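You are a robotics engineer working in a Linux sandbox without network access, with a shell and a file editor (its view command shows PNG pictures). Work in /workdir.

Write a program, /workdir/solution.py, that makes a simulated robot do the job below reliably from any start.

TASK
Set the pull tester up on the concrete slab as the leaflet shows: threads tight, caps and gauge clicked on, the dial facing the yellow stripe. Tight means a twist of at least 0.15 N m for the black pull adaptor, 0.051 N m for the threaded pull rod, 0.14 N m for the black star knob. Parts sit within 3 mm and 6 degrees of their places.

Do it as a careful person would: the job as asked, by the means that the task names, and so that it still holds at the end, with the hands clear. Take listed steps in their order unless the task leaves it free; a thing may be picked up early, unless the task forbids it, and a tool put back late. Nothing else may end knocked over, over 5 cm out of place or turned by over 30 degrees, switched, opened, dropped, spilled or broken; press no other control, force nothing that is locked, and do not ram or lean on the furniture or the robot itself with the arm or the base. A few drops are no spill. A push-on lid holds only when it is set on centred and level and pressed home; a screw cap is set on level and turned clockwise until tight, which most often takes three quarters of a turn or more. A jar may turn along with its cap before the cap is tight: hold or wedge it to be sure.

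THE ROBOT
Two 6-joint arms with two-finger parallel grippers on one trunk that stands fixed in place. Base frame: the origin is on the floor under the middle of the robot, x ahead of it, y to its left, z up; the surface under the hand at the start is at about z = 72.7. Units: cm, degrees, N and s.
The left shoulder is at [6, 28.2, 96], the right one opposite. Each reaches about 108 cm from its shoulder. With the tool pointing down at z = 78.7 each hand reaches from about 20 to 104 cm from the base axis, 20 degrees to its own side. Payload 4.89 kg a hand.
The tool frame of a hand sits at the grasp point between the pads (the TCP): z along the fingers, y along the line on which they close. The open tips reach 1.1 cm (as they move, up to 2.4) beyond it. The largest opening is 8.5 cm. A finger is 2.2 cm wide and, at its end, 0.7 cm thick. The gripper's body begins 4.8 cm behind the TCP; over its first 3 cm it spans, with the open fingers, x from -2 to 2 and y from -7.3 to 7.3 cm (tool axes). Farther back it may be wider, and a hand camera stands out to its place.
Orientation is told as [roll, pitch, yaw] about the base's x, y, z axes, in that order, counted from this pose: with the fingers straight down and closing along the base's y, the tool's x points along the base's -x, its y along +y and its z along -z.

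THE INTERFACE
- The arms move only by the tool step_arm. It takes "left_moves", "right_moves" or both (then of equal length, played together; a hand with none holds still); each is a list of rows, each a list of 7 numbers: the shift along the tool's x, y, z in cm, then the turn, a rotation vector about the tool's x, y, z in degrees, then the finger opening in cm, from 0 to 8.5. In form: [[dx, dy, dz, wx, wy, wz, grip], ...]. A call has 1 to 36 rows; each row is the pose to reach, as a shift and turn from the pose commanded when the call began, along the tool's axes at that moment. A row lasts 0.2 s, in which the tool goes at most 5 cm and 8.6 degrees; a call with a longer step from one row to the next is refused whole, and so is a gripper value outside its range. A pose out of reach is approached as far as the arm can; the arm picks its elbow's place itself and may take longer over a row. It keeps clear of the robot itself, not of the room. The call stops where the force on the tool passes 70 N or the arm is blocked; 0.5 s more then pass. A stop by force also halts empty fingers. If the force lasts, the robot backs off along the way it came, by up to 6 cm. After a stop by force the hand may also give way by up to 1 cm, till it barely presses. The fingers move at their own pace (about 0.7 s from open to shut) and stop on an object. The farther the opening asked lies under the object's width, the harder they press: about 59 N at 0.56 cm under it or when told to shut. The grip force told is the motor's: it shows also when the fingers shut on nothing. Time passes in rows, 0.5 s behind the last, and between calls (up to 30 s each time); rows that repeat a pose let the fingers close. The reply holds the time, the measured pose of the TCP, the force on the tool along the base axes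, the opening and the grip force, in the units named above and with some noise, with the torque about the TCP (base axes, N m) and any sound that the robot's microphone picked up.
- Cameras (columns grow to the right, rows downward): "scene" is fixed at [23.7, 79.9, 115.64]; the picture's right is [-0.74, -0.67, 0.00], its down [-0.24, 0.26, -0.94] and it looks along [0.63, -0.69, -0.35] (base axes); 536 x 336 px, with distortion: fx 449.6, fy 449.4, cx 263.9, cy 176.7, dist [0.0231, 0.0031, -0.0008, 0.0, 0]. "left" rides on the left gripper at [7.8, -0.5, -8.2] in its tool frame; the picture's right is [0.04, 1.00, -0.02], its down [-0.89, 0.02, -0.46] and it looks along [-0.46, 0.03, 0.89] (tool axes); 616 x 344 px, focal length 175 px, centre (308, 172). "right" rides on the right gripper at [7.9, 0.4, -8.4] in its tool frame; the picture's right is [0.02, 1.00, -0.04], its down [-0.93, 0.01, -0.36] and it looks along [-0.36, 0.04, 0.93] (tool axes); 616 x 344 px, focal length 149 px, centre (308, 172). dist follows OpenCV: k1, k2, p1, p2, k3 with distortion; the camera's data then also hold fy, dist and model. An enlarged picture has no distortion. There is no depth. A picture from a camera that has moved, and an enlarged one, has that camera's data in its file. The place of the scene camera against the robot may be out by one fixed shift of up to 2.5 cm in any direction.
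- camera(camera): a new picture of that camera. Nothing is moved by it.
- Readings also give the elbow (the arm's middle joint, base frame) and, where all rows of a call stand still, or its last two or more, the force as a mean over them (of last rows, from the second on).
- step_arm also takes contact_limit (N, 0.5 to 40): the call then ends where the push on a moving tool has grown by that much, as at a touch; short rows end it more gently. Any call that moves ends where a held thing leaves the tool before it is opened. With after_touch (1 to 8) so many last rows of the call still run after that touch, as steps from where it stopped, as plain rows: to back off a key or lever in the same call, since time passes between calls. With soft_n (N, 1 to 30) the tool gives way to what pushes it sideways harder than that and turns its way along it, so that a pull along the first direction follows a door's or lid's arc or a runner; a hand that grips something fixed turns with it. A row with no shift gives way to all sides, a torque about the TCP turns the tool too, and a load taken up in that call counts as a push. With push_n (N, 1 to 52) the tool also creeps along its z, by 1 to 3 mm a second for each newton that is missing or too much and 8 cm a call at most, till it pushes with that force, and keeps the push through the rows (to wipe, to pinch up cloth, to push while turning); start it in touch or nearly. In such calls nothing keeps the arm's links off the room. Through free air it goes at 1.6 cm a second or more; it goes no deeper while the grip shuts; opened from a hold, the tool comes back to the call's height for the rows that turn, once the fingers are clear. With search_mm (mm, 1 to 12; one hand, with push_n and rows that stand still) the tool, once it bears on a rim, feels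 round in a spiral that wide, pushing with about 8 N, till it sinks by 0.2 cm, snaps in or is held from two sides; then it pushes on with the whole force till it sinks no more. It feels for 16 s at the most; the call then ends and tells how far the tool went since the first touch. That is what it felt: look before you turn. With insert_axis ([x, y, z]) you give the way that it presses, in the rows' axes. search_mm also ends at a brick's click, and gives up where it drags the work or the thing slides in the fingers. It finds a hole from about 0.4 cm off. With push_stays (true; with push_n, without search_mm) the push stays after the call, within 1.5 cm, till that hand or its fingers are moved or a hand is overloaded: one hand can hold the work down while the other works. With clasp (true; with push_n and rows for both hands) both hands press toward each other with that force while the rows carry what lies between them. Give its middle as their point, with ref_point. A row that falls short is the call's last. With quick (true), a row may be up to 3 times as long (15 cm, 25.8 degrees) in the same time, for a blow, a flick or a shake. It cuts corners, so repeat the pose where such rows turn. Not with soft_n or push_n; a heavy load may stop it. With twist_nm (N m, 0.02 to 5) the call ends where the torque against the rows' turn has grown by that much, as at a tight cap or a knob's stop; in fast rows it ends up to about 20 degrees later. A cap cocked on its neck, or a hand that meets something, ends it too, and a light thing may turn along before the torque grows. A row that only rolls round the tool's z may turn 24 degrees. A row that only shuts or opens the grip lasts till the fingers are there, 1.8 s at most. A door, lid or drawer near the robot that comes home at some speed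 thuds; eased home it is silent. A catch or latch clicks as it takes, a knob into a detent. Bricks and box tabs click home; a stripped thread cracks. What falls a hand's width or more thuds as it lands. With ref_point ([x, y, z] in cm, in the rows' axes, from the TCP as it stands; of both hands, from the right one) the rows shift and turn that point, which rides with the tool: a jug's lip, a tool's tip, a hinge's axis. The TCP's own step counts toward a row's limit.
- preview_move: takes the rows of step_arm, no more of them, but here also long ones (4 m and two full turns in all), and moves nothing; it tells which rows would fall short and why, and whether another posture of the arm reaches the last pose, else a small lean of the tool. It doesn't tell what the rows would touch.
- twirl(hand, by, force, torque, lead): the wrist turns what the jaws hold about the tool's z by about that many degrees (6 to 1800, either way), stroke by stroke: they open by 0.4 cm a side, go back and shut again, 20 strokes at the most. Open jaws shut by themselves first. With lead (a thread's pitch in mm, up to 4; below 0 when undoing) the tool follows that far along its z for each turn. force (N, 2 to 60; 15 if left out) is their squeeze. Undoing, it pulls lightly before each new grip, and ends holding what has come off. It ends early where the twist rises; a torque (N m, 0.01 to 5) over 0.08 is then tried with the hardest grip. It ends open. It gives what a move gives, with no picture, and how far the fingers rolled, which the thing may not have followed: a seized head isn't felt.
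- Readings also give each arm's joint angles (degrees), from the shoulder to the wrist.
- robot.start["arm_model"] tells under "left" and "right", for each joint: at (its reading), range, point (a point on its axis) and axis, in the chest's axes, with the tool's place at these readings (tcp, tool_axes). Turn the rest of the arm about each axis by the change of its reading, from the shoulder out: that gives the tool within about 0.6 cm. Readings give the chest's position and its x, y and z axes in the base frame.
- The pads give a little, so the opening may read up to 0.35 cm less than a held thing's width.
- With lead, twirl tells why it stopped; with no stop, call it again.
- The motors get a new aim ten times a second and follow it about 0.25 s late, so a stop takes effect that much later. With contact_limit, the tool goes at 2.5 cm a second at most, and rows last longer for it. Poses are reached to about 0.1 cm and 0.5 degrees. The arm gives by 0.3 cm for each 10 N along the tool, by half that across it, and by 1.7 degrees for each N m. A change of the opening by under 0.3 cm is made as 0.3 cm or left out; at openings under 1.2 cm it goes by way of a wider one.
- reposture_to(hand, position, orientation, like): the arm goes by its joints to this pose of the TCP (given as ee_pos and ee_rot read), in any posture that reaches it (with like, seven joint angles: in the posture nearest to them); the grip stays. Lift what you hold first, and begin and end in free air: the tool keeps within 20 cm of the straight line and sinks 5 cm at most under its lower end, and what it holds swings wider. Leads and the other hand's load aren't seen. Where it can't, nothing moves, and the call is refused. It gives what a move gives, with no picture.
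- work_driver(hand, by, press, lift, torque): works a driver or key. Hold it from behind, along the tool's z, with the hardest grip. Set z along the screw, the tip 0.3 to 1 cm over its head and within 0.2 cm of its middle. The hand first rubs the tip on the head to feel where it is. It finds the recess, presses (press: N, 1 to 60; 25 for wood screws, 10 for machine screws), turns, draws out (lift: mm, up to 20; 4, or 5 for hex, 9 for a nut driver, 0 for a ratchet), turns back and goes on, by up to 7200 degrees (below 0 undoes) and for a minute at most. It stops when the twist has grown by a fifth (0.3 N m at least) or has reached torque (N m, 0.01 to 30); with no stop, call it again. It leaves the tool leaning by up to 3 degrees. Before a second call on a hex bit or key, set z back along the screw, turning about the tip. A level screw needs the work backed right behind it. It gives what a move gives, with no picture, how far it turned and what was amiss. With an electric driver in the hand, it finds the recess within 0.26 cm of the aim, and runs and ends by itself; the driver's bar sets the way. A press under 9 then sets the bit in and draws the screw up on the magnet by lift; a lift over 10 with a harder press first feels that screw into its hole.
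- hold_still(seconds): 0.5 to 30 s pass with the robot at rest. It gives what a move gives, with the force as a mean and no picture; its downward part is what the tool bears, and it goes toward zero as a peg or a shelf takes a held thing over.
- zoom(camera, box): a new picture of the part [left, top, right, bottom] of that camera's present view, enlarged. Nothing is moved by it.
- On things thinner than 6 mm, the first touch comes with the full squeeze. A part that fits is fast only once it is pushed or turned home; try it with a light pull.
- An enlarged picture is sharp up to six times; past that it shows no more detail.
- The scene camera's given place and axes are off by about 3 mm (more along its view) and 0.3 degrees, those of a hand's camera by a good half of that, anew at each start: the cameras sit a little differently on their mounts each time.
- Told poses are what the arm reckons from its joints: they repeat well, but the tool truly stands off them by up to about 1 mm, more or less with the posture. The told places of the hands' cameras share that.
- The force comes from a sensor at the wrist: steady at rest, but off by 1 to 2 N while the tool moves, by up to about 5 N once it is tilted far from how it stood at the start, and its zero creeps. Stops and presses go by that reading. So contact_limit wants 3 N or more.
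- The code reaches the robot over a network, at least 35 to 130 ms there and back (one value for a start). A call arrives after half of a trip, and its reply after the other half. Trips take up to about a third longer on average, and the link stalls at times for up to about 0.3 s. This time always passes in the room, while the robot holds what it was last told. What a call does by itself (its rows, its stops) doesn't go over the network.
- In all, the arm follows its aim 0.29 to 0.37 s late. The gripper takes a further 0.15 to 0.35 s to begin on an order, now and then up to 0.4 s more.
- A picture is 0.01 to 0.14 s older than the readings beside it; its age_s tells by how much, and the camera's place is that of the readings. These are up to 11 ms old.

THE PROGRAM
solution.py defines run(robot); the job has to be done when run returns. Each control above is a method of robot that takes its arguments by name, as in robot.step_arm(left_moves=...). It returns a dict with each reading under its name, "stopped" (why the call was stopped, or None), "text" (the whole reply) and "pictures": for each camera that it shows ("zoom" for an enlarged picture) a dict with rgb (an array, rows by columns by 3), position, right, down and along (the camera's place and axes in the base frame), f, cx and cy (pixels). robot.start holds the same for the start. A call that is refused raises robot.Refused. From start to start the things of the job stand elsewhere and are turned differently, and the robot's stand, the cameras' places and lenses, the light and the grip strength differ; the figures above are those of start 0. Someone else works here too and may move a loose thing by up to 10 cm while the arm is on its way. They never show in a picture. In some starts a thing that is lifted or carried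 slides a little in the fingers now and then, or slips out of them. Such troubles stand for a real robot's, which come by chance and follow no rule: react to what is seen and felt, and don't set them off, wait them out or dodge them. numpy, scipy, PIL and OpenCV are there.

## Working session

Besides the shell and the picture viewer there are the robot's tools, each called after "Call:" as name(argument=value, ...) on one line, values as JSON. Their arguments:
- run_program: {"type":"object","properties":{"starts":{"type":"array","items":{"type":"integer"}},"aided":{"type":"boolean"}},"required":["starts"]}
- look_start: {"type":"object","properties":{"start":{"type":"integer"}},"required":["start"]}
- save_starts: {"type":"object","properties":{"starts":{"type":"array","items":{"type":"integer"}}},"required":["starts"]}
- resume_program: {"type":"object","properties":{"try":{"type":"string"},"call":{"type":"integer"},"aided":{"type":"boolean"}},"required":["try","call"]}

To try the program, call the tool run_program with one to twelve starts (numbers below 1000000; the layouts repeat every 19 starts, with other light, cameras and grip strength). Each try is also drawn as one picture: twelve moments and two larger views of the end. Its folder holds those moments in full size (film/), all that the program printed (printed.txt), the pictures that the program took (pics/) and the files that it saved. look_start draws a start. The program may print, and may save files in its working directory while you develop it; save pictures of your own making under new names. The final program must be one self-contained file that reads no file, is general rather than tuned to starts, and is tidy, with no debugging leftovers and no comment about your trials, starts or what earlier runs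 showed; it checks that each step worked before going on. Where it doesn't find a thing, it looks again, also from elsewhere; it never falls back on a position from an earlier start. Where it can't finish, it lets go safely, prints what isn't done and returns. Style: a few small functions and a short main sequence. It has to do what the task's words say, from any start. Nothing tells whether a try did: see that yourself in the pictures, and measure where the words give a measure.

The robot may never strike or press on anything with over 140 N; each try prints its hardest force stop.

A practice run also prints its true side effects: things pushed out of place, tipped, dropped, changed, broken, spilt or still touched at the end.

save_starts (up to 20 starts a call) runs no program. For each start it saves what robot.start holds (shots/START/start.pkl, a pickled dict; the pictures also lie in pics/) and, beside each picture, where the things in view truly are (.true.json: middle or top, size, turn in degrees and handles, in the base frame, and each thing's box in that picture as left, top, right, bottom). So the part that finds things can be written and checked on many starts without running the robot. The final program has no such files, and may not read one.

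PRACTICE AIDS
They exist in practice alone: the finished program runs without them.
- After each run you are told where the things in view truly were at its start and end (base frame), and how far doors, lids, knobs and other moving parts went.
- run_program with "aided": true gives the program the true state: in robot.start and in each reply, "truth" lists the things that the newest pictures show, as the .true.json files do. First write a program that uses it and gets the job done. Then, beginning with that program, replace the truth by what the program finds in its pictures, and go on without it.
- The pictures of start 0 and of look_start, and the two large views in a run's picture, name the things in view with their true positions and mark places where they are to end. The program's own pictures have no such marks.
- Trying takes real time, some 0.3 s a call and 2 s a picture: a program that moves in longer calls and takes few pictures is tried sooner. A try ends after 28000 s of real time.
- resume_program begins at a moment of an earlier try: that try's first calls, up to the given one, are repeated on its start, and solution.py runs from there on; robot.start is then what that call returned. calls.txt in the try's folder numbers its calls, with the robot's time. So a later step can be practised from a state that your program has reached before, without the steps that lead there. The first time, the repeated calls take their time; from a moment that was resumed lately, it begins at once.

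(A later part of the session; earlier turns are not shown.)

View /workdir/v1.jpg

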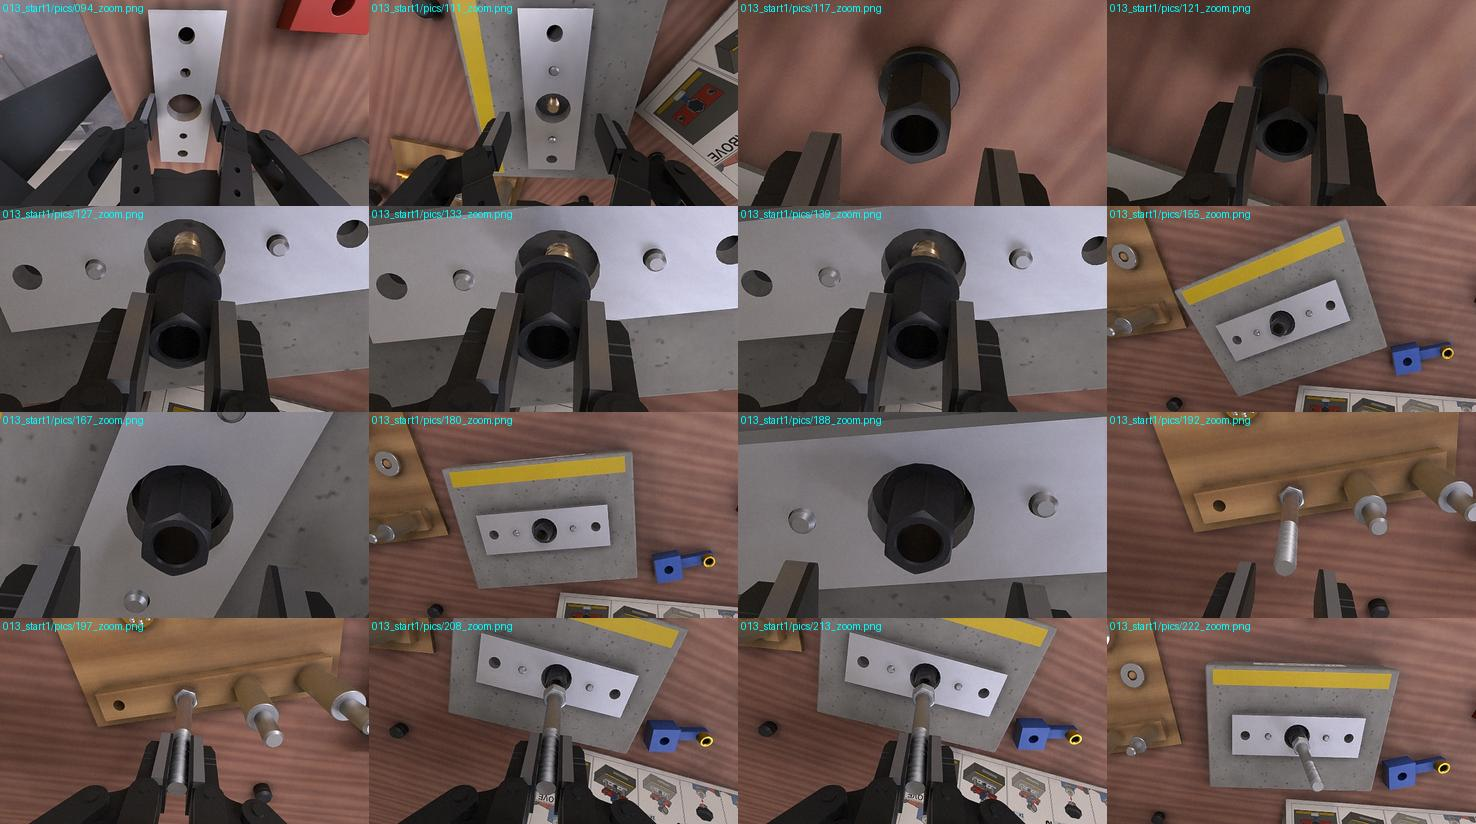

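```bash
cd /workdir && wc -l src/*.py && cat src/a_geometry.py src/b_shapes.py
```

```text
   65 src/a_geometry.py
  154 src/b_shapes.py
  118 src/c_vision.py
   59 src/d_search.py
   40 src/e_calib.py
  126 src/f_hand.py
  218 src/g_bench.py
  218 src/h_handle.py
  156 src/i_job.py
 1154 total
"""Sets the pull tester up on the concrete slab. Lengths are in cm, angles in degrees."""
from dataclasses import dataclass
from itertools import product

import cv2
import numpy as np
from numpy.linalg import inv, norm
from scipy import ndimage, optimize
from scipy.spatial import ConvexHull
from scipy.spatial.transform import Rotation


class Trouble(Exception):
    """A step did not turn out as it should."""


# ---------------------------------------------------------------- poses (4 x 4 matrices)

UP = np.array([0.0, 0.0, 1.0])
SAME = np.eye(4)
DOWNWARD = np.diag([-1.0, 1.0, -1.0, 1.0])


def shift(x=0.0, y=0.0, z=0.0):
    pose = np.eye(4)
    pose[:3, 3] = x, y, z
    return pose


def turn(x=0.0, y=0.0, z=0.0):
    pose = np.eye(4)
    pose[:3, :3] = cv2.Rodrigues(np.radians([x, y, z]))[0]
    return pose


def turn_of(pose):
    return Rotation.from_matrix(pose[:3, :3]).as_rotvec(degrees=True)


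def carry(pose, points):
    return np.asarray(points) @ pose[:3, :3].T + pose[:3, 3]


def about(point, motion):
    return shift(*point) @ motion @ shift(*-np.asarray(point))


def wrap(angle):
    return (angle + 180) % 360 - 180


def unit(v):
    return v / (norm(v, axis=-1, keepdims=True) + 1e-12)


def bearing(v):
    return np.degrees(np.arctan2(v[1], v[0]))


def swing(a, b):
    """The shortest turn, as a rotation vector, that takes direction a to b."""
    axis = np.cross(a, b)
    return unit(axis) * np.degrees(np.arctan2(norm(axis), np.dot(a, b)))


# ---------------------------------------------------------------- shapes

def lathe(*profile, sides=24, lobes=0.0, at=SAME):
    """A body of revolution, as a stack of rings, from (radius, height) pairs. A single ring is just a mark."""
    angles = np.linspace(0, 2 * np.pi, sides, endpoint=False)
    section = np.exp(1j * angles) * (1 + lobes * np.cos(6 * angles)) / np.cos(np.pi / sides)
    return carry(at, [np.c_[r * section.real, r * section.imag, np.full(sides, z)] for r, z in profile])


def block(half_x, half_y, *heights, at=SAME):
    return carry(at, [[(a * half_x, b * half_y, z) for a, b in ((1, 1), (-1, 1), (-1, -1), (1, -1))] for z in heights])


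def edge_points(rings):
    """Points on a body's edges: each with a second one just ahead, and its normal if it lies on a round wall."""
    walls = unit(rings - rings.mean(1, keepdims=True)) * (rings.shape[1] > 8)
    lines = [(a, b, 0 * a) for ring in rings for a, b in zip(ring, np.roll(ring, 1, 0))]
    lines += [line for k in range(len(rings) - 1) for line in zip(rings[k], rings[k + 1], walls[k])
              if norm(line[1] - line[0]) > 0.6]
    for a, b, normal in lines:
        count = int(np.clip(norm(b - a) / 0.25, 1, 40))
        for point in np.linspace(a, b, 2 * count + 1)[1::2]:
            yield point, point + 0.01 * unit(b - a), normal


class Shape:
    """A thing's form: convex bodies to keep clear of, and edges to know it by."""

    def __init__(self, bodies, size=1.0):
        bodies = [body * size for body in bodies]
        self.edges = np.array([point for body in bodies for point in edge_points(body)])
        self.points = self.edges[:, 0]
        self.middle = (self.points.min(0) + self.points.max(0)) / 2
        self.radius = norm(self.points - self.middle, axis=1).max()
        self.hulls = [np.unique(ConvexHull(body.reshape(-1, 3)).equations.round(4), axis=0)
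                      for body in bodies if len(body) > 1]

    def outline(self, pose, eye):
        """The edges that can be seen from the eye, as pairs of points in the shape's own axes."""
        rays = unit(carry(inv(pose), eye) - self.points)
        along = unit(self.edges[:, 1] - self.points)
        seen = abs((self.edges[:, 2] * rays).sum(1)) <= 0.13 * norm(np.cross(along, rays), axis=1)
        for hull in self.hulls:
            slope = rays @ hull[:, :3].T + 1e-9
            crossing = -(self.points @ hull[:, :3].T + hull[:, 3] + 0.01) / slope
            seen &= np.where(slope > 0, crossing, 99).min(1) - np.where(slope < 0, crossing, 0).max(1) < 0.35
        return self.edges[seen, :2]


def twice(body):
    return [body, carry(turn(z=180), body)]


def bore(radius, *heights, x=0.0, y=0.0):
    return [lathe((radius, z), at=shift(x, y)) for z in heights]


SLAB = [block(12, 8.5, -6, 0), block(11, 0.9, 0, at=shift(y=-7.1)), lathe((.6, 0), (.6, 1.18), (.48, 1.3)),
        *twice(lathe((.4, 0), (.4, 1.47), (.27, 1.6), at=shift(3.8)))]
BOARD = [block(12.5, 11.5, 0, .9), block(10.5, 1.4, .9, 2.7, at=shift(y=8.5)),
         *(lathe((.55, 1.7), (.55, 2.6), at=shift(x, .5)) for x in (-8.5, -2, 4.5))]
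LEAFLET = [block(21, 15, .3, at=turn(x=61) @ shift(y=15.3))]
LEAFLET_PROP = [np.vstack([LEAFLET[0], block(21, 10, 0, at=shift(y=9.5))])]
PLATE = [block(8.5, 2.7, 0, 1.2), *bore(1.68, 0, 1.2),
         *(ring for x, r in ((3.8, .43), (6.8, .63)) for side in (1, -1) for ring in bore(r, 0, 1.2, x=side * x))]
BRIDGE = [block(8.5, 2.7, 0, 1.6), *twice(block(.25, 2, 1.6, 2.1, at=shift(2.45))),
          *bore(.7, 0, 1.6), *bore(.65, 0, 1.6, x=6.8), *bore(.65, 0, 1.6, x=-6.8)]
CELL = [block(2, 2, 0, 2.8), block(2.55, .8, 0, 1.4, at=shift(4.55)), lathe((.9, 1.4), (.9, 2.8), at=shift(6.2)),
        *bore(.71, 0, 2.8), *bore(.56, 2.8, x=6.2)]
ADAPTOR = [lathe((1.35, 0), (1.35, .45)), lathe((.95, .45), (.95, 3.2), sides=6), *bore(.66, 0, 3.2)]
ROD = [lathe((.55, 0), (.55, 1.1)), lathe((.95, 1.1), (.95, 2.1), sides=6), lathe((.58, 2.1), (.58, 12.1), (.5, 12.2))]
LEG = [lathe((.6, 0), (.6, 1.1)), lathe((1.1, 1.1), (1.1, 6.9)), lathe((.6, 6.9), (.6, 9.25), (.48, 9.4))]
CAP = [lathe((1.08, 0), (1.08, 1.4), (.8, 1.7)), *bore(.64, 0)]
WASHER = [lathe((1.58, 0), (1.58, .5)), *bore(.68, 0, .5)]
CAGE = [lathe((1.58, 0), (1.58, .55)), *bore(.68, 0, .55),
        *(lathe((.2, .55), sides=6, at=turn(z=a) @ shift(1.12)) for a in range(0, 360, 36))]
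KNOB = [lathe((1.25, 0), (1.25, 1.4)), *bore(.66, 0),
        lathe((2.3, 1.4), (2.58, 1.7), (2.58, 2.9), (2.3, 3.2), sides=48, lobes=.062)]
GAUGE = [lathe((.5, -4.8), (.5, -3.7)), lathe((.8, -3.7), (.8, -2.45)),
         lathe((2.35, -1.1), (2.5, -.9), (2.5, 1.1), sides=36, at=turn(y=90))]

PEGS = [(x, .5, 1.7) for x in (-8.5, -2, 4.5)]
RACK = [(x, 8.5, 1.6) for x in (-9, -3.5, 2)]
BLACK, STEEL, BRASS = (-.8, .05, -.05), (.25, .05, -.08), (.15, .22, -.45)
RED, BLUE = (-.5, 1, 0), (-.5, -.3, .3)


@dataclass
class Kind:
    bodies: list
    colour: tuple
    period: int         # the turn about its axis after which it looks and grips the same
    grips: list         # where the pads may close on it: x, z, the turn about its axis, its width there
    rests: list         # how it may lie: turns about x and y, from upright to upside down
    mouth: float        # how far over its seat it first meets what it goes on
    play: float = 0.3   # how far over its seat it may be when it is let go
    spin: int = 15      # the turn about its axis after which it fits its seat again
    holders: tuple = ()  # its places on the parts board
    twist: float = 0.0  # N m to screw it down with
    clicks: bool = False


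FLAT, SIDE, OVER = (0, 0), (0, 90), (0, 180)
KINDS = {
    "foot plate": Kind(PLATE, STEEL, 180, [(0, .6, 0, 5.4), (4, .6, 0, 5.4)], [FLAT], 1.6, spin=180),
    "adaptor": Kind(ADAPTOR, BLACK, 60, [(0, 2.2, 0, 1.9)], [FLAT, (0, 97), OVER], 1.3, 1.5, twist=0.25),
    "pull rod": Kind(ROD, STEEL, 15, [(0, 10.3, 0, 1.2), (0, 6.5, 0, 1.2)], [(0, 92)], 1.1, 1.4, holders=RACK,
                     twist=0.11),
    "leg": Kind(LEG, STEEL, 15, [(0, 5.4, 0, 2.2)], [SIDE], 1.1, holders=RACK),
    "bridge": Kind(BRIDGE, RED, 180, [(3.5, .8, 0, 5.4), (6, .8, 0, 5.4)], [FLAT, SIDE, OVER], 7.3, spin=180),
    "cap": Kind(CAP, BLACK, 15, [(0, .8, 0, 2.2)], [FLAT, SIDE, OVER], .9, .5, clicks=True),
    "load cell": Kind(CELL, BLUE, 360, [(0, 1.6, 0, 4)], [FLAT, (0, -90), OVER], 5.7, spin=360),
    "washer": Kind(WASHER, STEEL, 15, [(0, .25, 0, 3.2)], [FLAT], 2.9, 1.0, holders=PEGS),
    "ball cage": Kind(CAGE, BRASS, 36, [(0, .25, 0, 3.2)], [FLAT], 2.4, 1.0, holders=PEGS),
    "star knob": Kind(KNOB, BLACK, 60, [(0, 2.3, 0, 4.75)], [FLAT, (0, 38), SIDE, OVER], 1.3, 1.5, twist=0.22),
    "gauge": Kind(GAUGE, STEEL, 360, [(0, -.3, 0, 5)], [SIDE, (0, -90)], 1.1, .5, clicks=True),
}
SEATS = [("foot plate", 0, 0, 0), ("adaptor", 0, 0, 0), ("pull rod", 0, 0, 2.1), ("leg", -6.8, 0, .1),
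         ("leg", 6.8, 0, .1), ("bridge", 0, 0, 7), ("cap", -6.8, 0, 8.6), ("cap", 6.8, 0, 8.6),
         ("load cell", 0, 0, 8.6), ("washer", 0, 0, 11.4), ("ball cage", 0, 0, 11.9), ("washer", 0, 0, 12.5),
         ("star knob", 0, 0, 13), ("gauge", 0, -6.2, 15.1)]
FACING_STRIPE = ("load cell", "gauge")


@dataclass(eq=False)
class Thing:
    shape: Shape
    pose: np.ndarray = None
    name: str = ""
    kind: Kind = None
    seat: np.ndarray = None  # in the slab's axes

    @property
    def middle(self):
        return carry(self.pose, self.shape.middle)


class Room:
    """The space that some things take up."""

    def __init__(self, things):
        hulls = [hull @ inv(thing.pose) for thing in things if thing.pose is not None for hull in thing.shape.hulls]
        self.planes = np.float32(np.vstack(hulls).T)
        self.firsts = np.cumsum([0] + [len(hull) for hull in hulls[:-1]])

    def gaps(self, points, radii=0.0):
        heights = np.float32(points) @ self.planes[:3] + self.planes[3]
        return np.maximum.reduceat(heights, self.firsts, axis=1).min(1) - radii

    def top(self, x, y):
        column = np.linspace((x, y, 70), (x, y, 100), 1201)
        return column[self.gaps(column) < 0.012, 2].max()
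```

```bash
cd /workdir && cat src/c_vision.py src/d_search.py src/e_calib.py
```

```text
# ---------------------------------------------------------------- pictures

def blur(image, sigma):
    return cv2.GaussianBlur(np.float32(image), (0, 0), sigma)


def sample(image, pixels):
    return cv2.remap(image, np.float32(pixels), None, cv2.INTER_LINEAR)


def slopes(rgb):
    smooth = np.log(blur(rgb, 0.9) + 15)
    return [cv2.Sobel(smooth, cv2.CV_32F, *order, scale=1 / 8) for order in ((1, 0), (0, 1))]


def edge_map(rgb, sigma):
    """Edges as vectors of doubled angle, so that it doesn't matter which side is the brighter one."""
    du, dv = slopes(rgb)
    field = np.dstack([(du * du - dv * dv).sum(-1), (2 * du * dv).sum(-1)])
    return blur(field / (norm(field, axis=-1, keepdims=True) + 0.045 ** 2), sigma)


def doubled(directions):
    """What edge_map holds on a line that runs in this direction."""
    x, y = np.moveaxis(unit(directions), -1, 0)
    return np.stack([y * y - x * x, -2 * x * y], -1)


def level_grid(centre, half, per_cm):
    xs, ys = (np.arange(-h, h, 1 / per_cm) + c for c, h in zip(centre, np.broadcast_to(half, 2)))
    return np.stack(np.broadcast_arrays(xs[None], ys[:, None], centre[2]), -1)


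class View:
    """A picture with its camera. The mount corrects the camera's told place."""

    def __init__(self, picture, mount=SAME):
        self.rgb = picture["rgb"]
        self.size = np.array(self.rgb.shape[1::-1])
        self.f, self.centre = picture["f"], np.array([picture["cx"], picture["cy"]]) - 0.5
        self.told = shift(*picture["position"])
        axes = np.column_stack([picture[key] for key in ("right", "down", "along")])
        self.told[:3, :3] = Rotation.from_matrix(axes).as_matrix()
        self.pose = self.told @ mount
        self.slopes = slopes(self.rgb)

    @property
    def eye(self):
        return self.pose[:3, 3]

    def per_cm(self, point):
        return self.f / norm(point - self.eye)

    def project(self, points):
        local = carry(inv(self.pose), points)
        return self.centre + self.f * local[..., :2] / np.maximum(local[..., 2:], 0.1)

    def shows(self, points):
        pixels = self.project(points)
        return np.all((pixels > 3) & (pixels < self.size - 4), axis=-1)

    def on_level(self, pixels, z):
        rays = (pixels - self.centre) / self.f @ self.pose[:3, :2].T + self.pose[:3, 2]
        return self.eye + rays * (z - self.eye[2]) / rays[..., 2:]


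# ---------------------------------------------------------------- matching shapes to pictures

def edge_offsets(view, pairs, spread):
    """For each outline point: its normal in the picture, how far off an edge lies along it, and how clearly."""
    pixels = view.project(pairs)
    normal = unit(pixels[:, 1] - pixels[:, 0])[:, ::-1] * (1, -1)
    width = max(spread * view.per_cm(pairs[:, 0].mean(0)), 0.9)
    steps = np.arange(-3 * width, 3 * width, 0.25 if width < 3 else 0.5)
    probes = pixels[:, :1] + normal[:, None] * steps[:, None]
    du, dv = (sample(slope, probes) for slope in view.slopes)
    nu, nv = np.float32(normal).T[..., None, None]
    strength = np.maximum(norm(du * nu + dv * nv, axis=-1) - norm(du * nv - dv * nu, axis=-1), 0)
    strength = ndimage.gaussian_filter1d(strength, 2)
    peaks = strength * (strength == ndimage.maximum_filter1d(strength, 5))
    votes = peaks ** 2 / (peaks ** 2 + 0.04 ** 2) * np.exp(-0.5 * (steps / width) ** 2)
    return normal, votes @ steps / (votes.sum(1) + 1e-6), votes.max(1), width


def fit(views, shape, pose, freedom, reach=0.25):
    """Draws a shape onto the pictures' edges. Gives its pose and the share of its outline that was found.

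    Freedom is the likely error in x, y, z, in the turns about these, and in size."""
    def moved(x):
        x = x * freedom
        return about(middle, shift(*x[:3]) @ turn(*x[3:6]) @ np.diag([1 + x[6]] * 3 + [1])) @ pose

    middle, x = carry(pose, shape.middle), np.zeros(7)
    outlines = [shape.outline(pose, view.eye) for view in views]
    for spread in np.geomspace(reach, 0.02, 12):
        rows, wanted = [np.eye(7)], [-x]
        trials = [moved(x + step) for step in np.eye(8, 7, -1) * 0.01]
        for view, outline in zip(views, outlines):
            placed = np.array([carry(trial, outline) for trial in trials])
            normal, offset, weight, width = edge_offsets(view, placed[0], spread)
            pixels, gain = view.project(placed[:, :, 0]), np.sqrt(weight) / width
            rows.append((((pixels[1:] - pixels[0]) * normal).sum(-1) * 100 * gain).T)
            wanted.append(offset * gain)
        x += np.linalg.lstsq(np.vstack(rows), np.concatenate(wanted), rcond=None)[0]
    found = [edge_offsets(view, carry(moved(x), outline), 0.05)[2].mean() for view, outline in zip(views, outlines)]
    return moved(x), np.mean(sorted(found)[-3:])


def best_pose(views, outline, poses):
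    """The pose in which an outline lies best on the pictures' edges."""
    poses, outline, score = np.array(poses), outline[::len(outline) // 250 + 1], 0
    for view in views:
        pixels = view.project(np.einsum("pij,nkj->pnki", poses[:, :3, :3], outline) + poses[:, None, None, :3, 3])
        field = edge_map(view.rgb, 0.1 * view.per_cm(poses[0, :3, 3]))
        score = score + (sample(field, pixels[:, :, 0]) * doubled(pixels[:, :, 1] - pixels[:, :, 0])).sum((1, 2))
    return poses[np.argmax(score)]


class Area:
    """The edges that several views show on a stretch of the table, for sliding outlines over."""

    def __init__(self, views, centre, half, per_cm=6):
        self.views, self.per_cm, self.layers, self.fields = views, per_cm, {}, []
        self.grid = level_grid(centre, half, per_cm)
        for view in views:
            rgb = blur(view.rgb, 0.1 + 0.3 * view.per_cm(centre) / per_cm)
            field = np.dstack([edge_map(sample(rgb, view.project(self.grid)), 0.7), np.ones(self.grid.shape[:2])])
            share = ndimage.minimum_filter(view.shows(self.grid), 5) * unit(view.eye - self.grid)[..., 2] ** 2
            self.fields.append(np.float32(field * share[..., None]))

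    def layer(self, z):
        """The views' edges as they fall together at this height."""
        if z not in self.layers:
            total, corner = 0, self.grid[0, 0]
            for view, field in zip(self.views, self.fields):
                ratio = (view.eye[2] - z) / (view.eye[2] - corner[2])
                zoom = np.c_[ratio * np.eye(2), (1 - ratio) * (view.eye - corner)[:2] * self.per_cm]
                total = total + cv2.warpAffine(field, zoom, field.shape[1::-1])
            self.layers[z] = [np.pad(total[..., k] / (total[..., 2] + 0.3), 90) for k in (0, 1)]
        return self.layers[z]

    def match(self, shape, pose):
        outline = carry(pose, shape.outline(pose, carry(pose, shape.middle) + 40 * UP))
        outline = outline[::len(outline) // 90 + 1]
        score = np.zeros(self.grid.shape[:2], np.float32)
        for point, wanted in zip(outline[:, 0], doubled((outline[:, 1] - outline[:, 0])[:, :2])):
            x, y = 90 + np.round(point[:2] * self.per_cm).astype(int)
            for plane, amount in zip(self.layer(round(point[2] * 3) / 3), wanted):
                score = cv2.scaleAdd(plane[y:y + score.shape[0], x:x + score.shape[1]], amount, score)
        return score / len(outline)

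    def spots(self, shape, rest, period, count):
        """The poses, at the height and tilt of the given one, in which the shape most likely lies here."""
        step = 130 / self.per_cm / norm(carry(rest, shape.points)[:, :2], axis=1).max()
        poses = [turn(z=yaw) @ rest for yaw in np.arange(0, period, step)]
        best, which = -np.inf, 0
        for index, pose in enumerate(poses):
            score = self.match(shape, pose)
            best, which = np.maximum(best, score), np.where(score > best, index, which)
        peaks = np.flatnonzero(best == ndimage.maximum_filter(best, 9))
        peaks = peaks[np.argsort(-best.flat[peaks])[:count]]
        return [shift(*self.grid.reshape(-1, 3)[peak, :2]) @ poses[which.flat[peak]] for peak in peaks]

    def nearest(self, point):
        return sorted((view for view in self.views if view.shows(point)), key=lambda view: norm(view.eye - point))[:4]


def colour(views, shape, pose):
    """A thing's lightness against its surroundings, its redness and its blueness, as logarithms."""
    points = carry(pose, shape.middle + 0.75 * (shape.points - shape.middle))[None]
    tints = []
    for view in views:
        red, green, blue = np.log(np.median(sample(view.rgb, view.project(points))[0], 0) + 8)
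        tints.append([green - np.log(np.median(view.rgb[::4, ::4, 1]) + 8), red - green, blue - green])
    return np.median(tints, 0)


# ---------------------------------------------------------------- how a hand's camera truly sits

def speckles(view, grid):
    grey = np.log(sample(view.rgb, view.project(grid)).mean(-1) + 8)
    spots = blur(grey, 1.2) - blur(grey, 4)
    plain = ndimage.maximum_filter(blur(abs(spots), 5), 9) < 0.05
    return np.clip(spots, -0.1, 0.1) * plain


def match_speckles(one, other, centre):
    """The pixels in which two views show the same patches of the concrete."""
    grid = level_grid(centre, 8, 30)
    first, second, pairs = speckles(one, grid), speckles(other, grid), []
    for i, j in product(range(30, 420, 30), repeat=2):
        patch = first[i:i + 45, j:j + 45]
        if np.mean(patch == 0) < 0.1:
            score = cv2.matchTemplate(second[i - 30:i + 75, j - 30:j + 75], patch, cv2.TM_CCOEFF_NORMED)
            if score.max() > 0.65:
                y, x = np.array(ndimage.center_of_mass(np.maximum(score - 0.8 * score.max(), 0))) / 30 - 1
                pairs.append(grid[i + 22, j + 22] + [(0, 0, 0), (x, y, 0)])
    pairs = np.reshape(pairs, (-1, 2, 3))
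    return one, one.project(pairs[:, 0]), other, other.project(pairs[:, 1])


def solve_mount(views, centre):
    """The correction of the camera's place under which all views agree on the slab's top."""
    def misfit(x):
        for view in views:
            view.pose = view.told @ shift(*x[:3]) @ turn(*x[3:])
        gaps = [(u.on_level(a, centre[2]) - v.on_level(b, centre[2]))[:, :2] for u, a, v, b in matches]
        return np.r_[np.concatenate(gaps).ravel(), x * 0.03]

    x = np.zeros(6)
    for spread in (0.05, 0.01):
        matches = [match_speckles(views[k], views[k - 1], centre) for k in range(len(views))]
        x = optimize.least_squares(misfit, x, loss="cauchy", f_scale=spread).x
        misfit(x)
    return shift(*x[:3]) @ turn(*x[3:])
```

```bash
cd /workdir && cat src/f_hand.py src/g_bench.py
```

```text
# ---------------------------------------------------------------- a hand and its arm

STILL = [[0.0] * 6]
HIGH = 107.0
UPPER_ARM, FOREARM, WRIST_SIDE, WRIST_LINK, TOOL_LENGTH = 42.5, 39.2, 13.3, 10.0, 24.2


def tip(gap):
    """How far the fingertips reach beyond the TCP at this opening."""
    return np.sqrt(5.715 ** 2 - (gap / 2 - 0.59) ** 2) - 3.33


class Hand:
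    def __init__(self, robot, name):
        self.robot, self.name, self.side = robot, name, 1 if name == "left" else -1
        self.base = np.array([6.0, 42.0 * self.side, 96.0])
        self.home = shift(42, 33 * self.side, 110) @ DOWNWARD
        self.reply, self.opening, self.sounds = robot.start, 8.5, ""
        self.mount, self.slab, self.load = SAME, None, np.zeros((0, 3))
        self.lens = View(robot.start["pictures"][name])
        self.lens.pose = inv(self.pose) @ self.lens.pose

    def read(self, key):
        return np.array(self.reply[f"{self.name}_{key}"])

    @property
    def pose(self):
        roll, pitch, yaw = self.read("ee_rot")
        return shift(*self.read("ee_pos")) @ turn(z=yaw) @ turn(y=pitch) @ turn(x=roll) @ DOWNWARD

    def posture(self, pose):
        """For a pose of the tool: the wrist's three corners, from the tool to the forearm, and the tool's roll."""
        x, _, z, tcp = pose[:3].T
        wrist = tcp - TOOL_LENGTH * z
        out = wrist - self.base
        heading = np.arctan2(out[1], out[0]) + self.side * np.arcsin(min(1, WRIST_SIDE / norm(out[:2])))
        across = np.array([-np.sin(heading), np.cos(heading), 0])
        ahead = unit(np.cross(z, across))
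        knuckle = wrist - WRIST_LINK * ahead
        corners = np.array([wrist, knuckle, knuckle + WRIST_SIDE * self.side * across])
        return corners, np.degrees(np.arctan2(-ahead @ pose[:3, 1], -ahead @ x))

    def reaches(self, pose):
        corners, roll = self.posture(pose)
        return 22 < norm(corners[2] - self.base) < 80.6 and corners[2, 0] > 20 and abs(roll) < 163

    def within_reach(self, pose, lean=0.0):
        """The pose, drawn back toward the shoulder and leant outward as far as the arm needs it."""
        out = unit((pose[:3, 3] - self.base) * (1, 1, 0))
        steps = (shift(*-out * k / 2) @ about(pose[:3, 3], turn(*np.cross(out, UP) * k * lean)) @ pose
                 for k in sorted(range(-30, 70), key=abs))
        return next(filter(self.reaches, steps), pose)

    def spheres(self, pose, opening):
        """Middles and radii of balls that wrap the fingers (their ends first), gripper, camera and forearm."""
        half, end, lens = opening / 2, tip(opening), self.lens.eye
        fingers = [(.55, half + .35, end - .42, .55)] + [(.55, half + .75, end - z, .9) for z in (1.4, 2.5, 3.6)]
        balls = [(x * a, y * b, z, r) for x, y, z, r in fingers for a in (1, -1) for b in (1, -1)]
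        links = [(half + 1.7, end - 5.2, 1.7), (3.2 + .6 * half, -4, 1.6), (4.6 + .2 * half, -5.8, 2.4), (2, -6.8, 2.1)]
        balls += [(0, y * b, z, r) for y, z, r in links for b in (1, -1)]
        balls += [(x, 0, -5.6, 1) for x in (-1.2, 0, 1.2)] + [(0, 0, z, 4.5) for z in (-10.8, -15, -19.5)]
        balls += [(*lens + (.6, 0, -1.2), 3.4), (5, 0, -12, 2.5)]
        balls, corners = np.array(balls), self.posture(pose)[0]
        line = corners[2] - self.base
        along = min(UPPER_ARM, (line @ line + UPPER_ARM ** 2 - FOREARM ** 2) / (2 * norm(line)))
        upward = unit(UP - unit(line) * unit(line)[2])
        elbow = self.base + along * unit(line) + np.sqrt(UPPER_ARM ** 2 - along ** 2) * upward
        arm = np.vstack([corners[:2], (corners[:2] + corners[1:]) / 2, np.linspace(corners[2], elbow, 9)])
        return np.vstack([carry(pose, balls[:, :3]), arm]), np.r_[balls[:, 3], np.full(len(arm), 5.3)]

    def call(self, control, **arguments):
        self.reply = control(**arguments)
        self.sounds += "".join(line for line in self.reply["text"].splitlines() if line.startswith("heard"))
        stopped = self.reply["stopped"] or ""
        if "left the tool" in stopped:
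            raise Trouble("it slipped out of the fingers")
        return stopped

    def step(self, rows, **options):
        rows = [[*map(float, row), float(self.opening)] for row in rows]
        return self.call(self.robot.step_arm, **{self.name + "_moves": rows}, **options)

    def grip(self, opening):
        self.opening = opening
        self.step(STILL * 3)
        return self.read("finger_gap")

    def push(self, force, rows, **options):
        """Pushes straight down, however the tool leans."""
        return self.step(STILL * rows, push_n=force, insert_axis=[float(v) for v in -self.pose[2, :3]], **options)

    def path(self, start, goal, pace):
        """Poses along a straight line, the tool rolling the way that its joint allows."""
        ends = []
        for pose in (start, goal):
            lean, roll = swing(-UP, pose[:3, 2]), self.posture(pose)[1]
            yaw = bearing(-(inv(turn(*lean)) @ pose)[:3, 0])
            ends.append(np.r_[pose[:3, 3], lean, roll + wrap(yaw - roll)])
        way = ends[1] - ends[0]
        count = int(max(norm(way[:3]) / pace, (norm(way[3:6]) + abs(way[6])) / 8)) + 1
        return [shift(*v[:3]) @ turn(*v[3:6]) @ turn(z=v[6]) @ DOWNWARD for v in np.linspace(*ends, count + 1)[1:]]

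    def move(self, goal, pace=4.5, **options):
        """Goes straight to the goal. Only a move that is to end at a touch may be stopped; it tells if it was."""
        start = self.pose
        poses = self.path(start, goal, pace) + [goal]
        for first in range(0, len(poses), 20):
            steps = [inv(start) @ pose for pose in poses[first:first + 20]]
            if self.step([[*s[:3, 3], *turn_of(s)] for s in steps], **options):
                if options:
                    return True
                raise Trouble(f"the {self.name} arm was stopped on its way")
            start = start @ steps[-1]
        return False

    def zoom(self, box):
        picture = self.robot.zoom(camera=self.name, box=[float(v) for v in box])["pictures"]["zoom"]
        return View(picture, self.mount)

    def look(self, point, radius):
        local, size = carry(inv(self.pose), point), self.lens.size
        half = np.clip(radius * self.lens.f / carry(inv(self.lens.pose), local)[2] / size[1], 1 / 12, 0.5) * size
        middle = np.clip(self.lens.project(local), half, size - half)
        return self.zoom([*(middle - half), *(middle + half)])


# ---------------------------------------------------------------- the bench, and getting about on it

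class Bench:
    """What is known of the workplace."""

    def __init__(self, robot):
        self.hands = [Hand(robot, "left"), Hand(robot, "right")]
        self.busy = None
        self.size, self.slab, self.board = 1.0, None, None
        self.fixtures, self.parts, self.ground = [], [], None

    @property
    def table(self):
        return self.slab.pose[2, 3] - 6 * self.size

    def room(self, *without):
        return Room([thing for thing in self.fixtures + self.parts if thing not in without])

    def seated(self, part):
        """Whether a part stands on its seat, though maybe not yet screwed or pressed down."""
        if part.pose is None:
            return False
        off = inv(self.slab.pose @ part.seat) @ part.pose
        return norm(off[:2, 3]) < 0.45 and off[2, 2] > 0.99 and -0.3 < off[2, 3] < part.kind.play * self.size + 0.1


def at_height(pose, z):
    return shift(z=z - pose[2, 3]) @ pose


def route(hand, goal, room):
    """Up, across and down again, as low as the hand and its load stay clear of things."""
    def least_gap(start, end):
        return min(min(room.gaps(*hand.spheres(pose, hand.opening)).min(),
                       room.gaps(carry(pose, hand.load)).min(initial=9)) for pose in hand.path(start, end, 1.5))

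    for rise in range(0, 30, 2):
        z = max(hand.pose[2, 3], goal[2, 3]) + rise
        over_start, over_goal = (hand.within_reach(at_height(pose, z)) for pose in (hand.pose, goal))
        if z >= HIGH or least_gap(over_start, over_goal) > 1.8:
            break
    return over_start, over_goal, goal


def travel(bench, hand, goal, *without):
    """Takes a hand to a pose in free air, once the other hand is out of its way."""
    if bench.busy not in (None, hand):
        travel(bench, bench.busy, bench.busy.home)
    bench.busy = hand
    *corners, goal = route(hand, goal, bench.room(*without))
    for corner in corners:
        if norm(corner - hand.pose) > 0.2 and norm(corner - goal) > 0.01:
            hand.move(corner)
    hand.move(goal)
    if norm(hand.pose - goal) > 0.6:
        raise Trouble(f"the {hand.name} hand fell short of its goal")


# ---------------------------------------------------------------- finding things

ON_LEVEL = np.array([.3, .3, 0, 0, 0, 3, 0])
ANYHOW = np.array([.3, .3, .3, 3, 3, 3, 0])
UNSIZED = np.array([1, 1, 0, 0, 0, 4, .04])


def survey(hand):
    """Pictures of the hand's half of the table, from high above."""
    views = []
    for x, y in zip((38, 56, 74, 92, 92, 74, 56, 38), [33] * 4 + [11] * 4):
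        hand.move(hand.within_reach(shift(x, y * hand.side, HIGH) @ DOWNWARD, lean=1))
        views.append(hand.zoom(np.tile(hand.lens.size, 2) * (.21, 0, .79, .58)))
    hand.move(hand.home)
    return views


def find_fixture(area, bodies, sizes, rests, period):
    """The pose and size in which a large thing best matches the pictures, and how well."""
    found = []
    for size, rest in product(sizes, rests):
        shape = Shape(bodies, size)
        for pose in area.spots(shape, rest, period, 2):
            views = area.nearest(pose[:3, 3])
            if views:
                pose, quality = fit(views, shape, pose, UNSIZED + np.eye(7)[2] * (len(rests) > 1), reach=0.8)
                grown = norm(pose[:3, 0])
                found.append((pose @ np.diag([1 / grown] * 3 + [1]), size * grown, quality))
    return max(found, key=lambda entry: entry[2], default=(None, 1, 0))


def measure_slab(bench, hand):
    """Feels the slab's height, corrects the hand's camera on its speckles, and measures it with that camera."""
    slab = bench.slab.pose
    spot = min(carry(slab, list(product((-8, 8), (-4, 4), [0]))), key=lambda point: norm(point - hand.base))
    touch = shift(*spot + tip(0) * UP) @ DOWNWARD
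    hand.opening = 0
    travel(bench, hand, shift(z=1.5) @ touch)
    if not hand.move(shift(z=-1.2) @ touch, pace=0.15, contact_limit=3.5):
        raise Trouble("the slab isn't where it seemed to be")
    slab = at_height(slab, hand.pose[2, 3] - tip(0))
    hand.move(shift(z=7) @ touch)
    hand.opening, centre, views = 8.5, slab[:3, 3], []
    for yaw, height, out in ((-100, 7, 3), (-10, 7, 0), (120, 7, 2), (60, 9, 8), (0, 14, 9)):
        pose = shift(*centre) @ turn(z=yaw - 15 * hand.side) @ shift(out, 0, height) @ DOWNWARD
        hand.move(hand.within_reach(pose, lean=1))
        views.append(hand.look(centre, 5.5))
    hand.mount = solve_mount(views, centre)
    pose = fit(views + [hand.look(centre, 14)], bench.slab.shape, slab, UNSIZED, reach=0.4)[0]
    grown = norm(pose[:3, 0])
    hand.slab = pose @ np.diag([1 / grown] * 3 + [1])
    return bench.size * grown


def find_slab(bench, views):
    area = Area(views, np.array([65, 3, 79]), (42, 36), per_cm=2)
    pose, bench.size, quality = find_fixture(area, SLAB, (.94, 1, 1.06), [shift(z=78), shift(z=79.7)], 360)
    if quality < 0.3:
        raise Trouble("the slab wasn't found")
    stripe = Shape(SLAB[1:2], bench.size)
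    pose = min(pose, pose @ turn(z=180), key=lambda way: colour(area.nearest(pose[:3, 3]), stripe, way)[2])
    bench.slab = Thing(Shape(SLAB, bench.size), pose)
    bench.fixtures = [bench.slab]


def find_surroundings(bench, views):
    """The table, the parts board, and the leaflet that stands behind the slab."""
    centre, level = np.r_[bench.slab.pose[:2, 3], bench.table], shift(z=bench.table)
    bench.fixtures.append(Thing(Shape([block(200, 200, -9, 0)]), level))
    pose = find_fixture(Area(views, centre, (35, 55), per_cm=3), BOARD, [bench.size], [level], 360)[0]
    bench.board = Thing(Shape(BOARD, bench.size), pose)
    area = Area(views, centre + (26, 15, 0), (20, 44), per_cm=3)
    pose, size, _ = find_fixture(area, LEAFLET, np.arange(.93, 1.08, .024), [level @ turn(z=-102)], 24)
    bench.fixtures += [bench.board, Thing(Shape(LEAFLET + LEAFLET_PROP, size * 1.04), pose)]


def resting(shape, rest, z):
    pose = turn(y=rest[1]) @ turn(x=rest[0])
    return shift(z=z - carry(pose, shape.points)[:, 2].min()) @ pose


def guesses(bench, area, part, rests, levels):
    """Poses in which a part might be: in a holder of the board, or lying on whatever is there."""
    for place in part.kind.holders:
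        yield bench.board.pose @ shift(*np.multiply(place, bench.size))
    floor = bench.room(part, *(other for other in bench.parts if not bench.seated(other)))
    for rest, level in product(rests, levels):
        period = part.kind.period if rest in (FLAT, OVER) else 360
        for pose in area.spots(part.shape, resting(part.shape, rest, level), period, 4):
            yield shift(z=floor.top(*carry(pose, part.shape.points.mean(0))[:2]) - level) @ pose


def judge(views, part, pose):
    """Refines a guess, and scores it by its edges and its colour."""
    shape = part.shape
    pose = fit(views, shape, pose, ON_LEVEL)[0]
    spins = [about(pose[:3, 3], turn(z=yaw)) @ pose for yaw in range(0, 360, 3)]
    pose, quality = fit(views, shape, best_pose(views, shape.outline(pose, pose[:3, 3] + 99 * UP), spins), ON_LEVEL)
    off_colour = abs(colour(views, shape, pose) - part.kind.colour) - (.55, .15, .15) - .3 * abs(part.kind.colour[1])
    return pose, quality - np.maximum(off_colour, 0).sum()


def search(bench, area, part, rests, levels):
    """Sets a part's pose to the best match that no other part has a claim on, or to None."""
    others = [other for other in bench.parts if other is not part and other.pose is not None]
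    part.pose, best = None, 0.36
    for pose in list(guesses(bench, area, part, rests, levels)):
        middle = carry(pose, part.shape.middle)
        views = area.nearest(middle)
        if views and all(norm(other.middle - middle) > 1.7 for other in others):
            pose, score = judge(views, part, pose)
            if score > best:
                part.pose, best = pose, score
    return best


def look_around(bench, part, point):
    """Seeks a part that was moved or has fallen, in any posture, in new pictures taken around a point."""
    hand = min(bench.hands, key=lambda hand: norm(hand.base - point))
    centre, views = np.r_[point[:2], bench.table], []
    hand.opening = 8.5
    for x, y in ((-3, -7), (11, -7), (11, 7), (-3, 7)):
        place = np.clip(centre[:2] + (x, y), (30, min(centre[1], -33)), 200)
        travel(bench, hand, hand.within_reach(shift(*place, HIGH) @ DOWNWARD, lean=1))
        views.append(hand.look(centre, 15))
    levels = bench.table + bench.size * np.array([0, .9, 6, 7.2])
    search(bench, Area(views, centre, (16, 22)), part, part.kind.rests, levels)


def list_parts(size):
    return [Thing(Shape(KINDS[name].bodies, size), None, name, KINDS[name],
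                  shift(*np.multiply(place, size)) @ turn(z=-90 * (name in FACING_STRIPE))) for name, *place in SEATS]


def take_stock(bench):
    """Finds the slab, its surroundings and the parts."""
    for hand in bench.hands:
        hand.move(at_height(hand.pose, HIGH))
        hand.move(hand.home)
    surveys = [survey(hand) for hand in bench.hands]
    views = sum(surveys, [])
    find_slab(bench, views)
    bench.size = np.mean([measure_slab(bench, hand) for hand in reversed(bench.hands)])
    bench.slab.shape, bench.slab.pose = Shape(SLAB, bench.size), bench.busy.slab
    for hand, own in zip(bench.hands, surveys):
        for view in own:
            view.pose = view.told @ hand.mount
    find_surroundings(bench, views)
    bench.parts = list_parts(bench.size)
    area = Area(views, np.array([65, 0, bench.table]), (48, 66))
    for part in sorted(bench.parts, key=lambda part: -part.shape.radius):
        search(bench, area, part, [] if part.kind.holders else part.kind.rests[:1],
               [bench.table, bench.table + .9 * bench.size])
    places = np.array([part.middle[:2] for part in bench.parts if part.pose is not None])
    bench.ground = ConvexHull(places).equations
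    beyond = Shape([block(100, 100, 0, 200)])
    bench.fixtures += [Thing(beyond, shift(100 + places[:, 0].max() + 18)),
                       Thing(beyond, shift(60, min(places[:, 1].min(), -33) - 119.5))]
```

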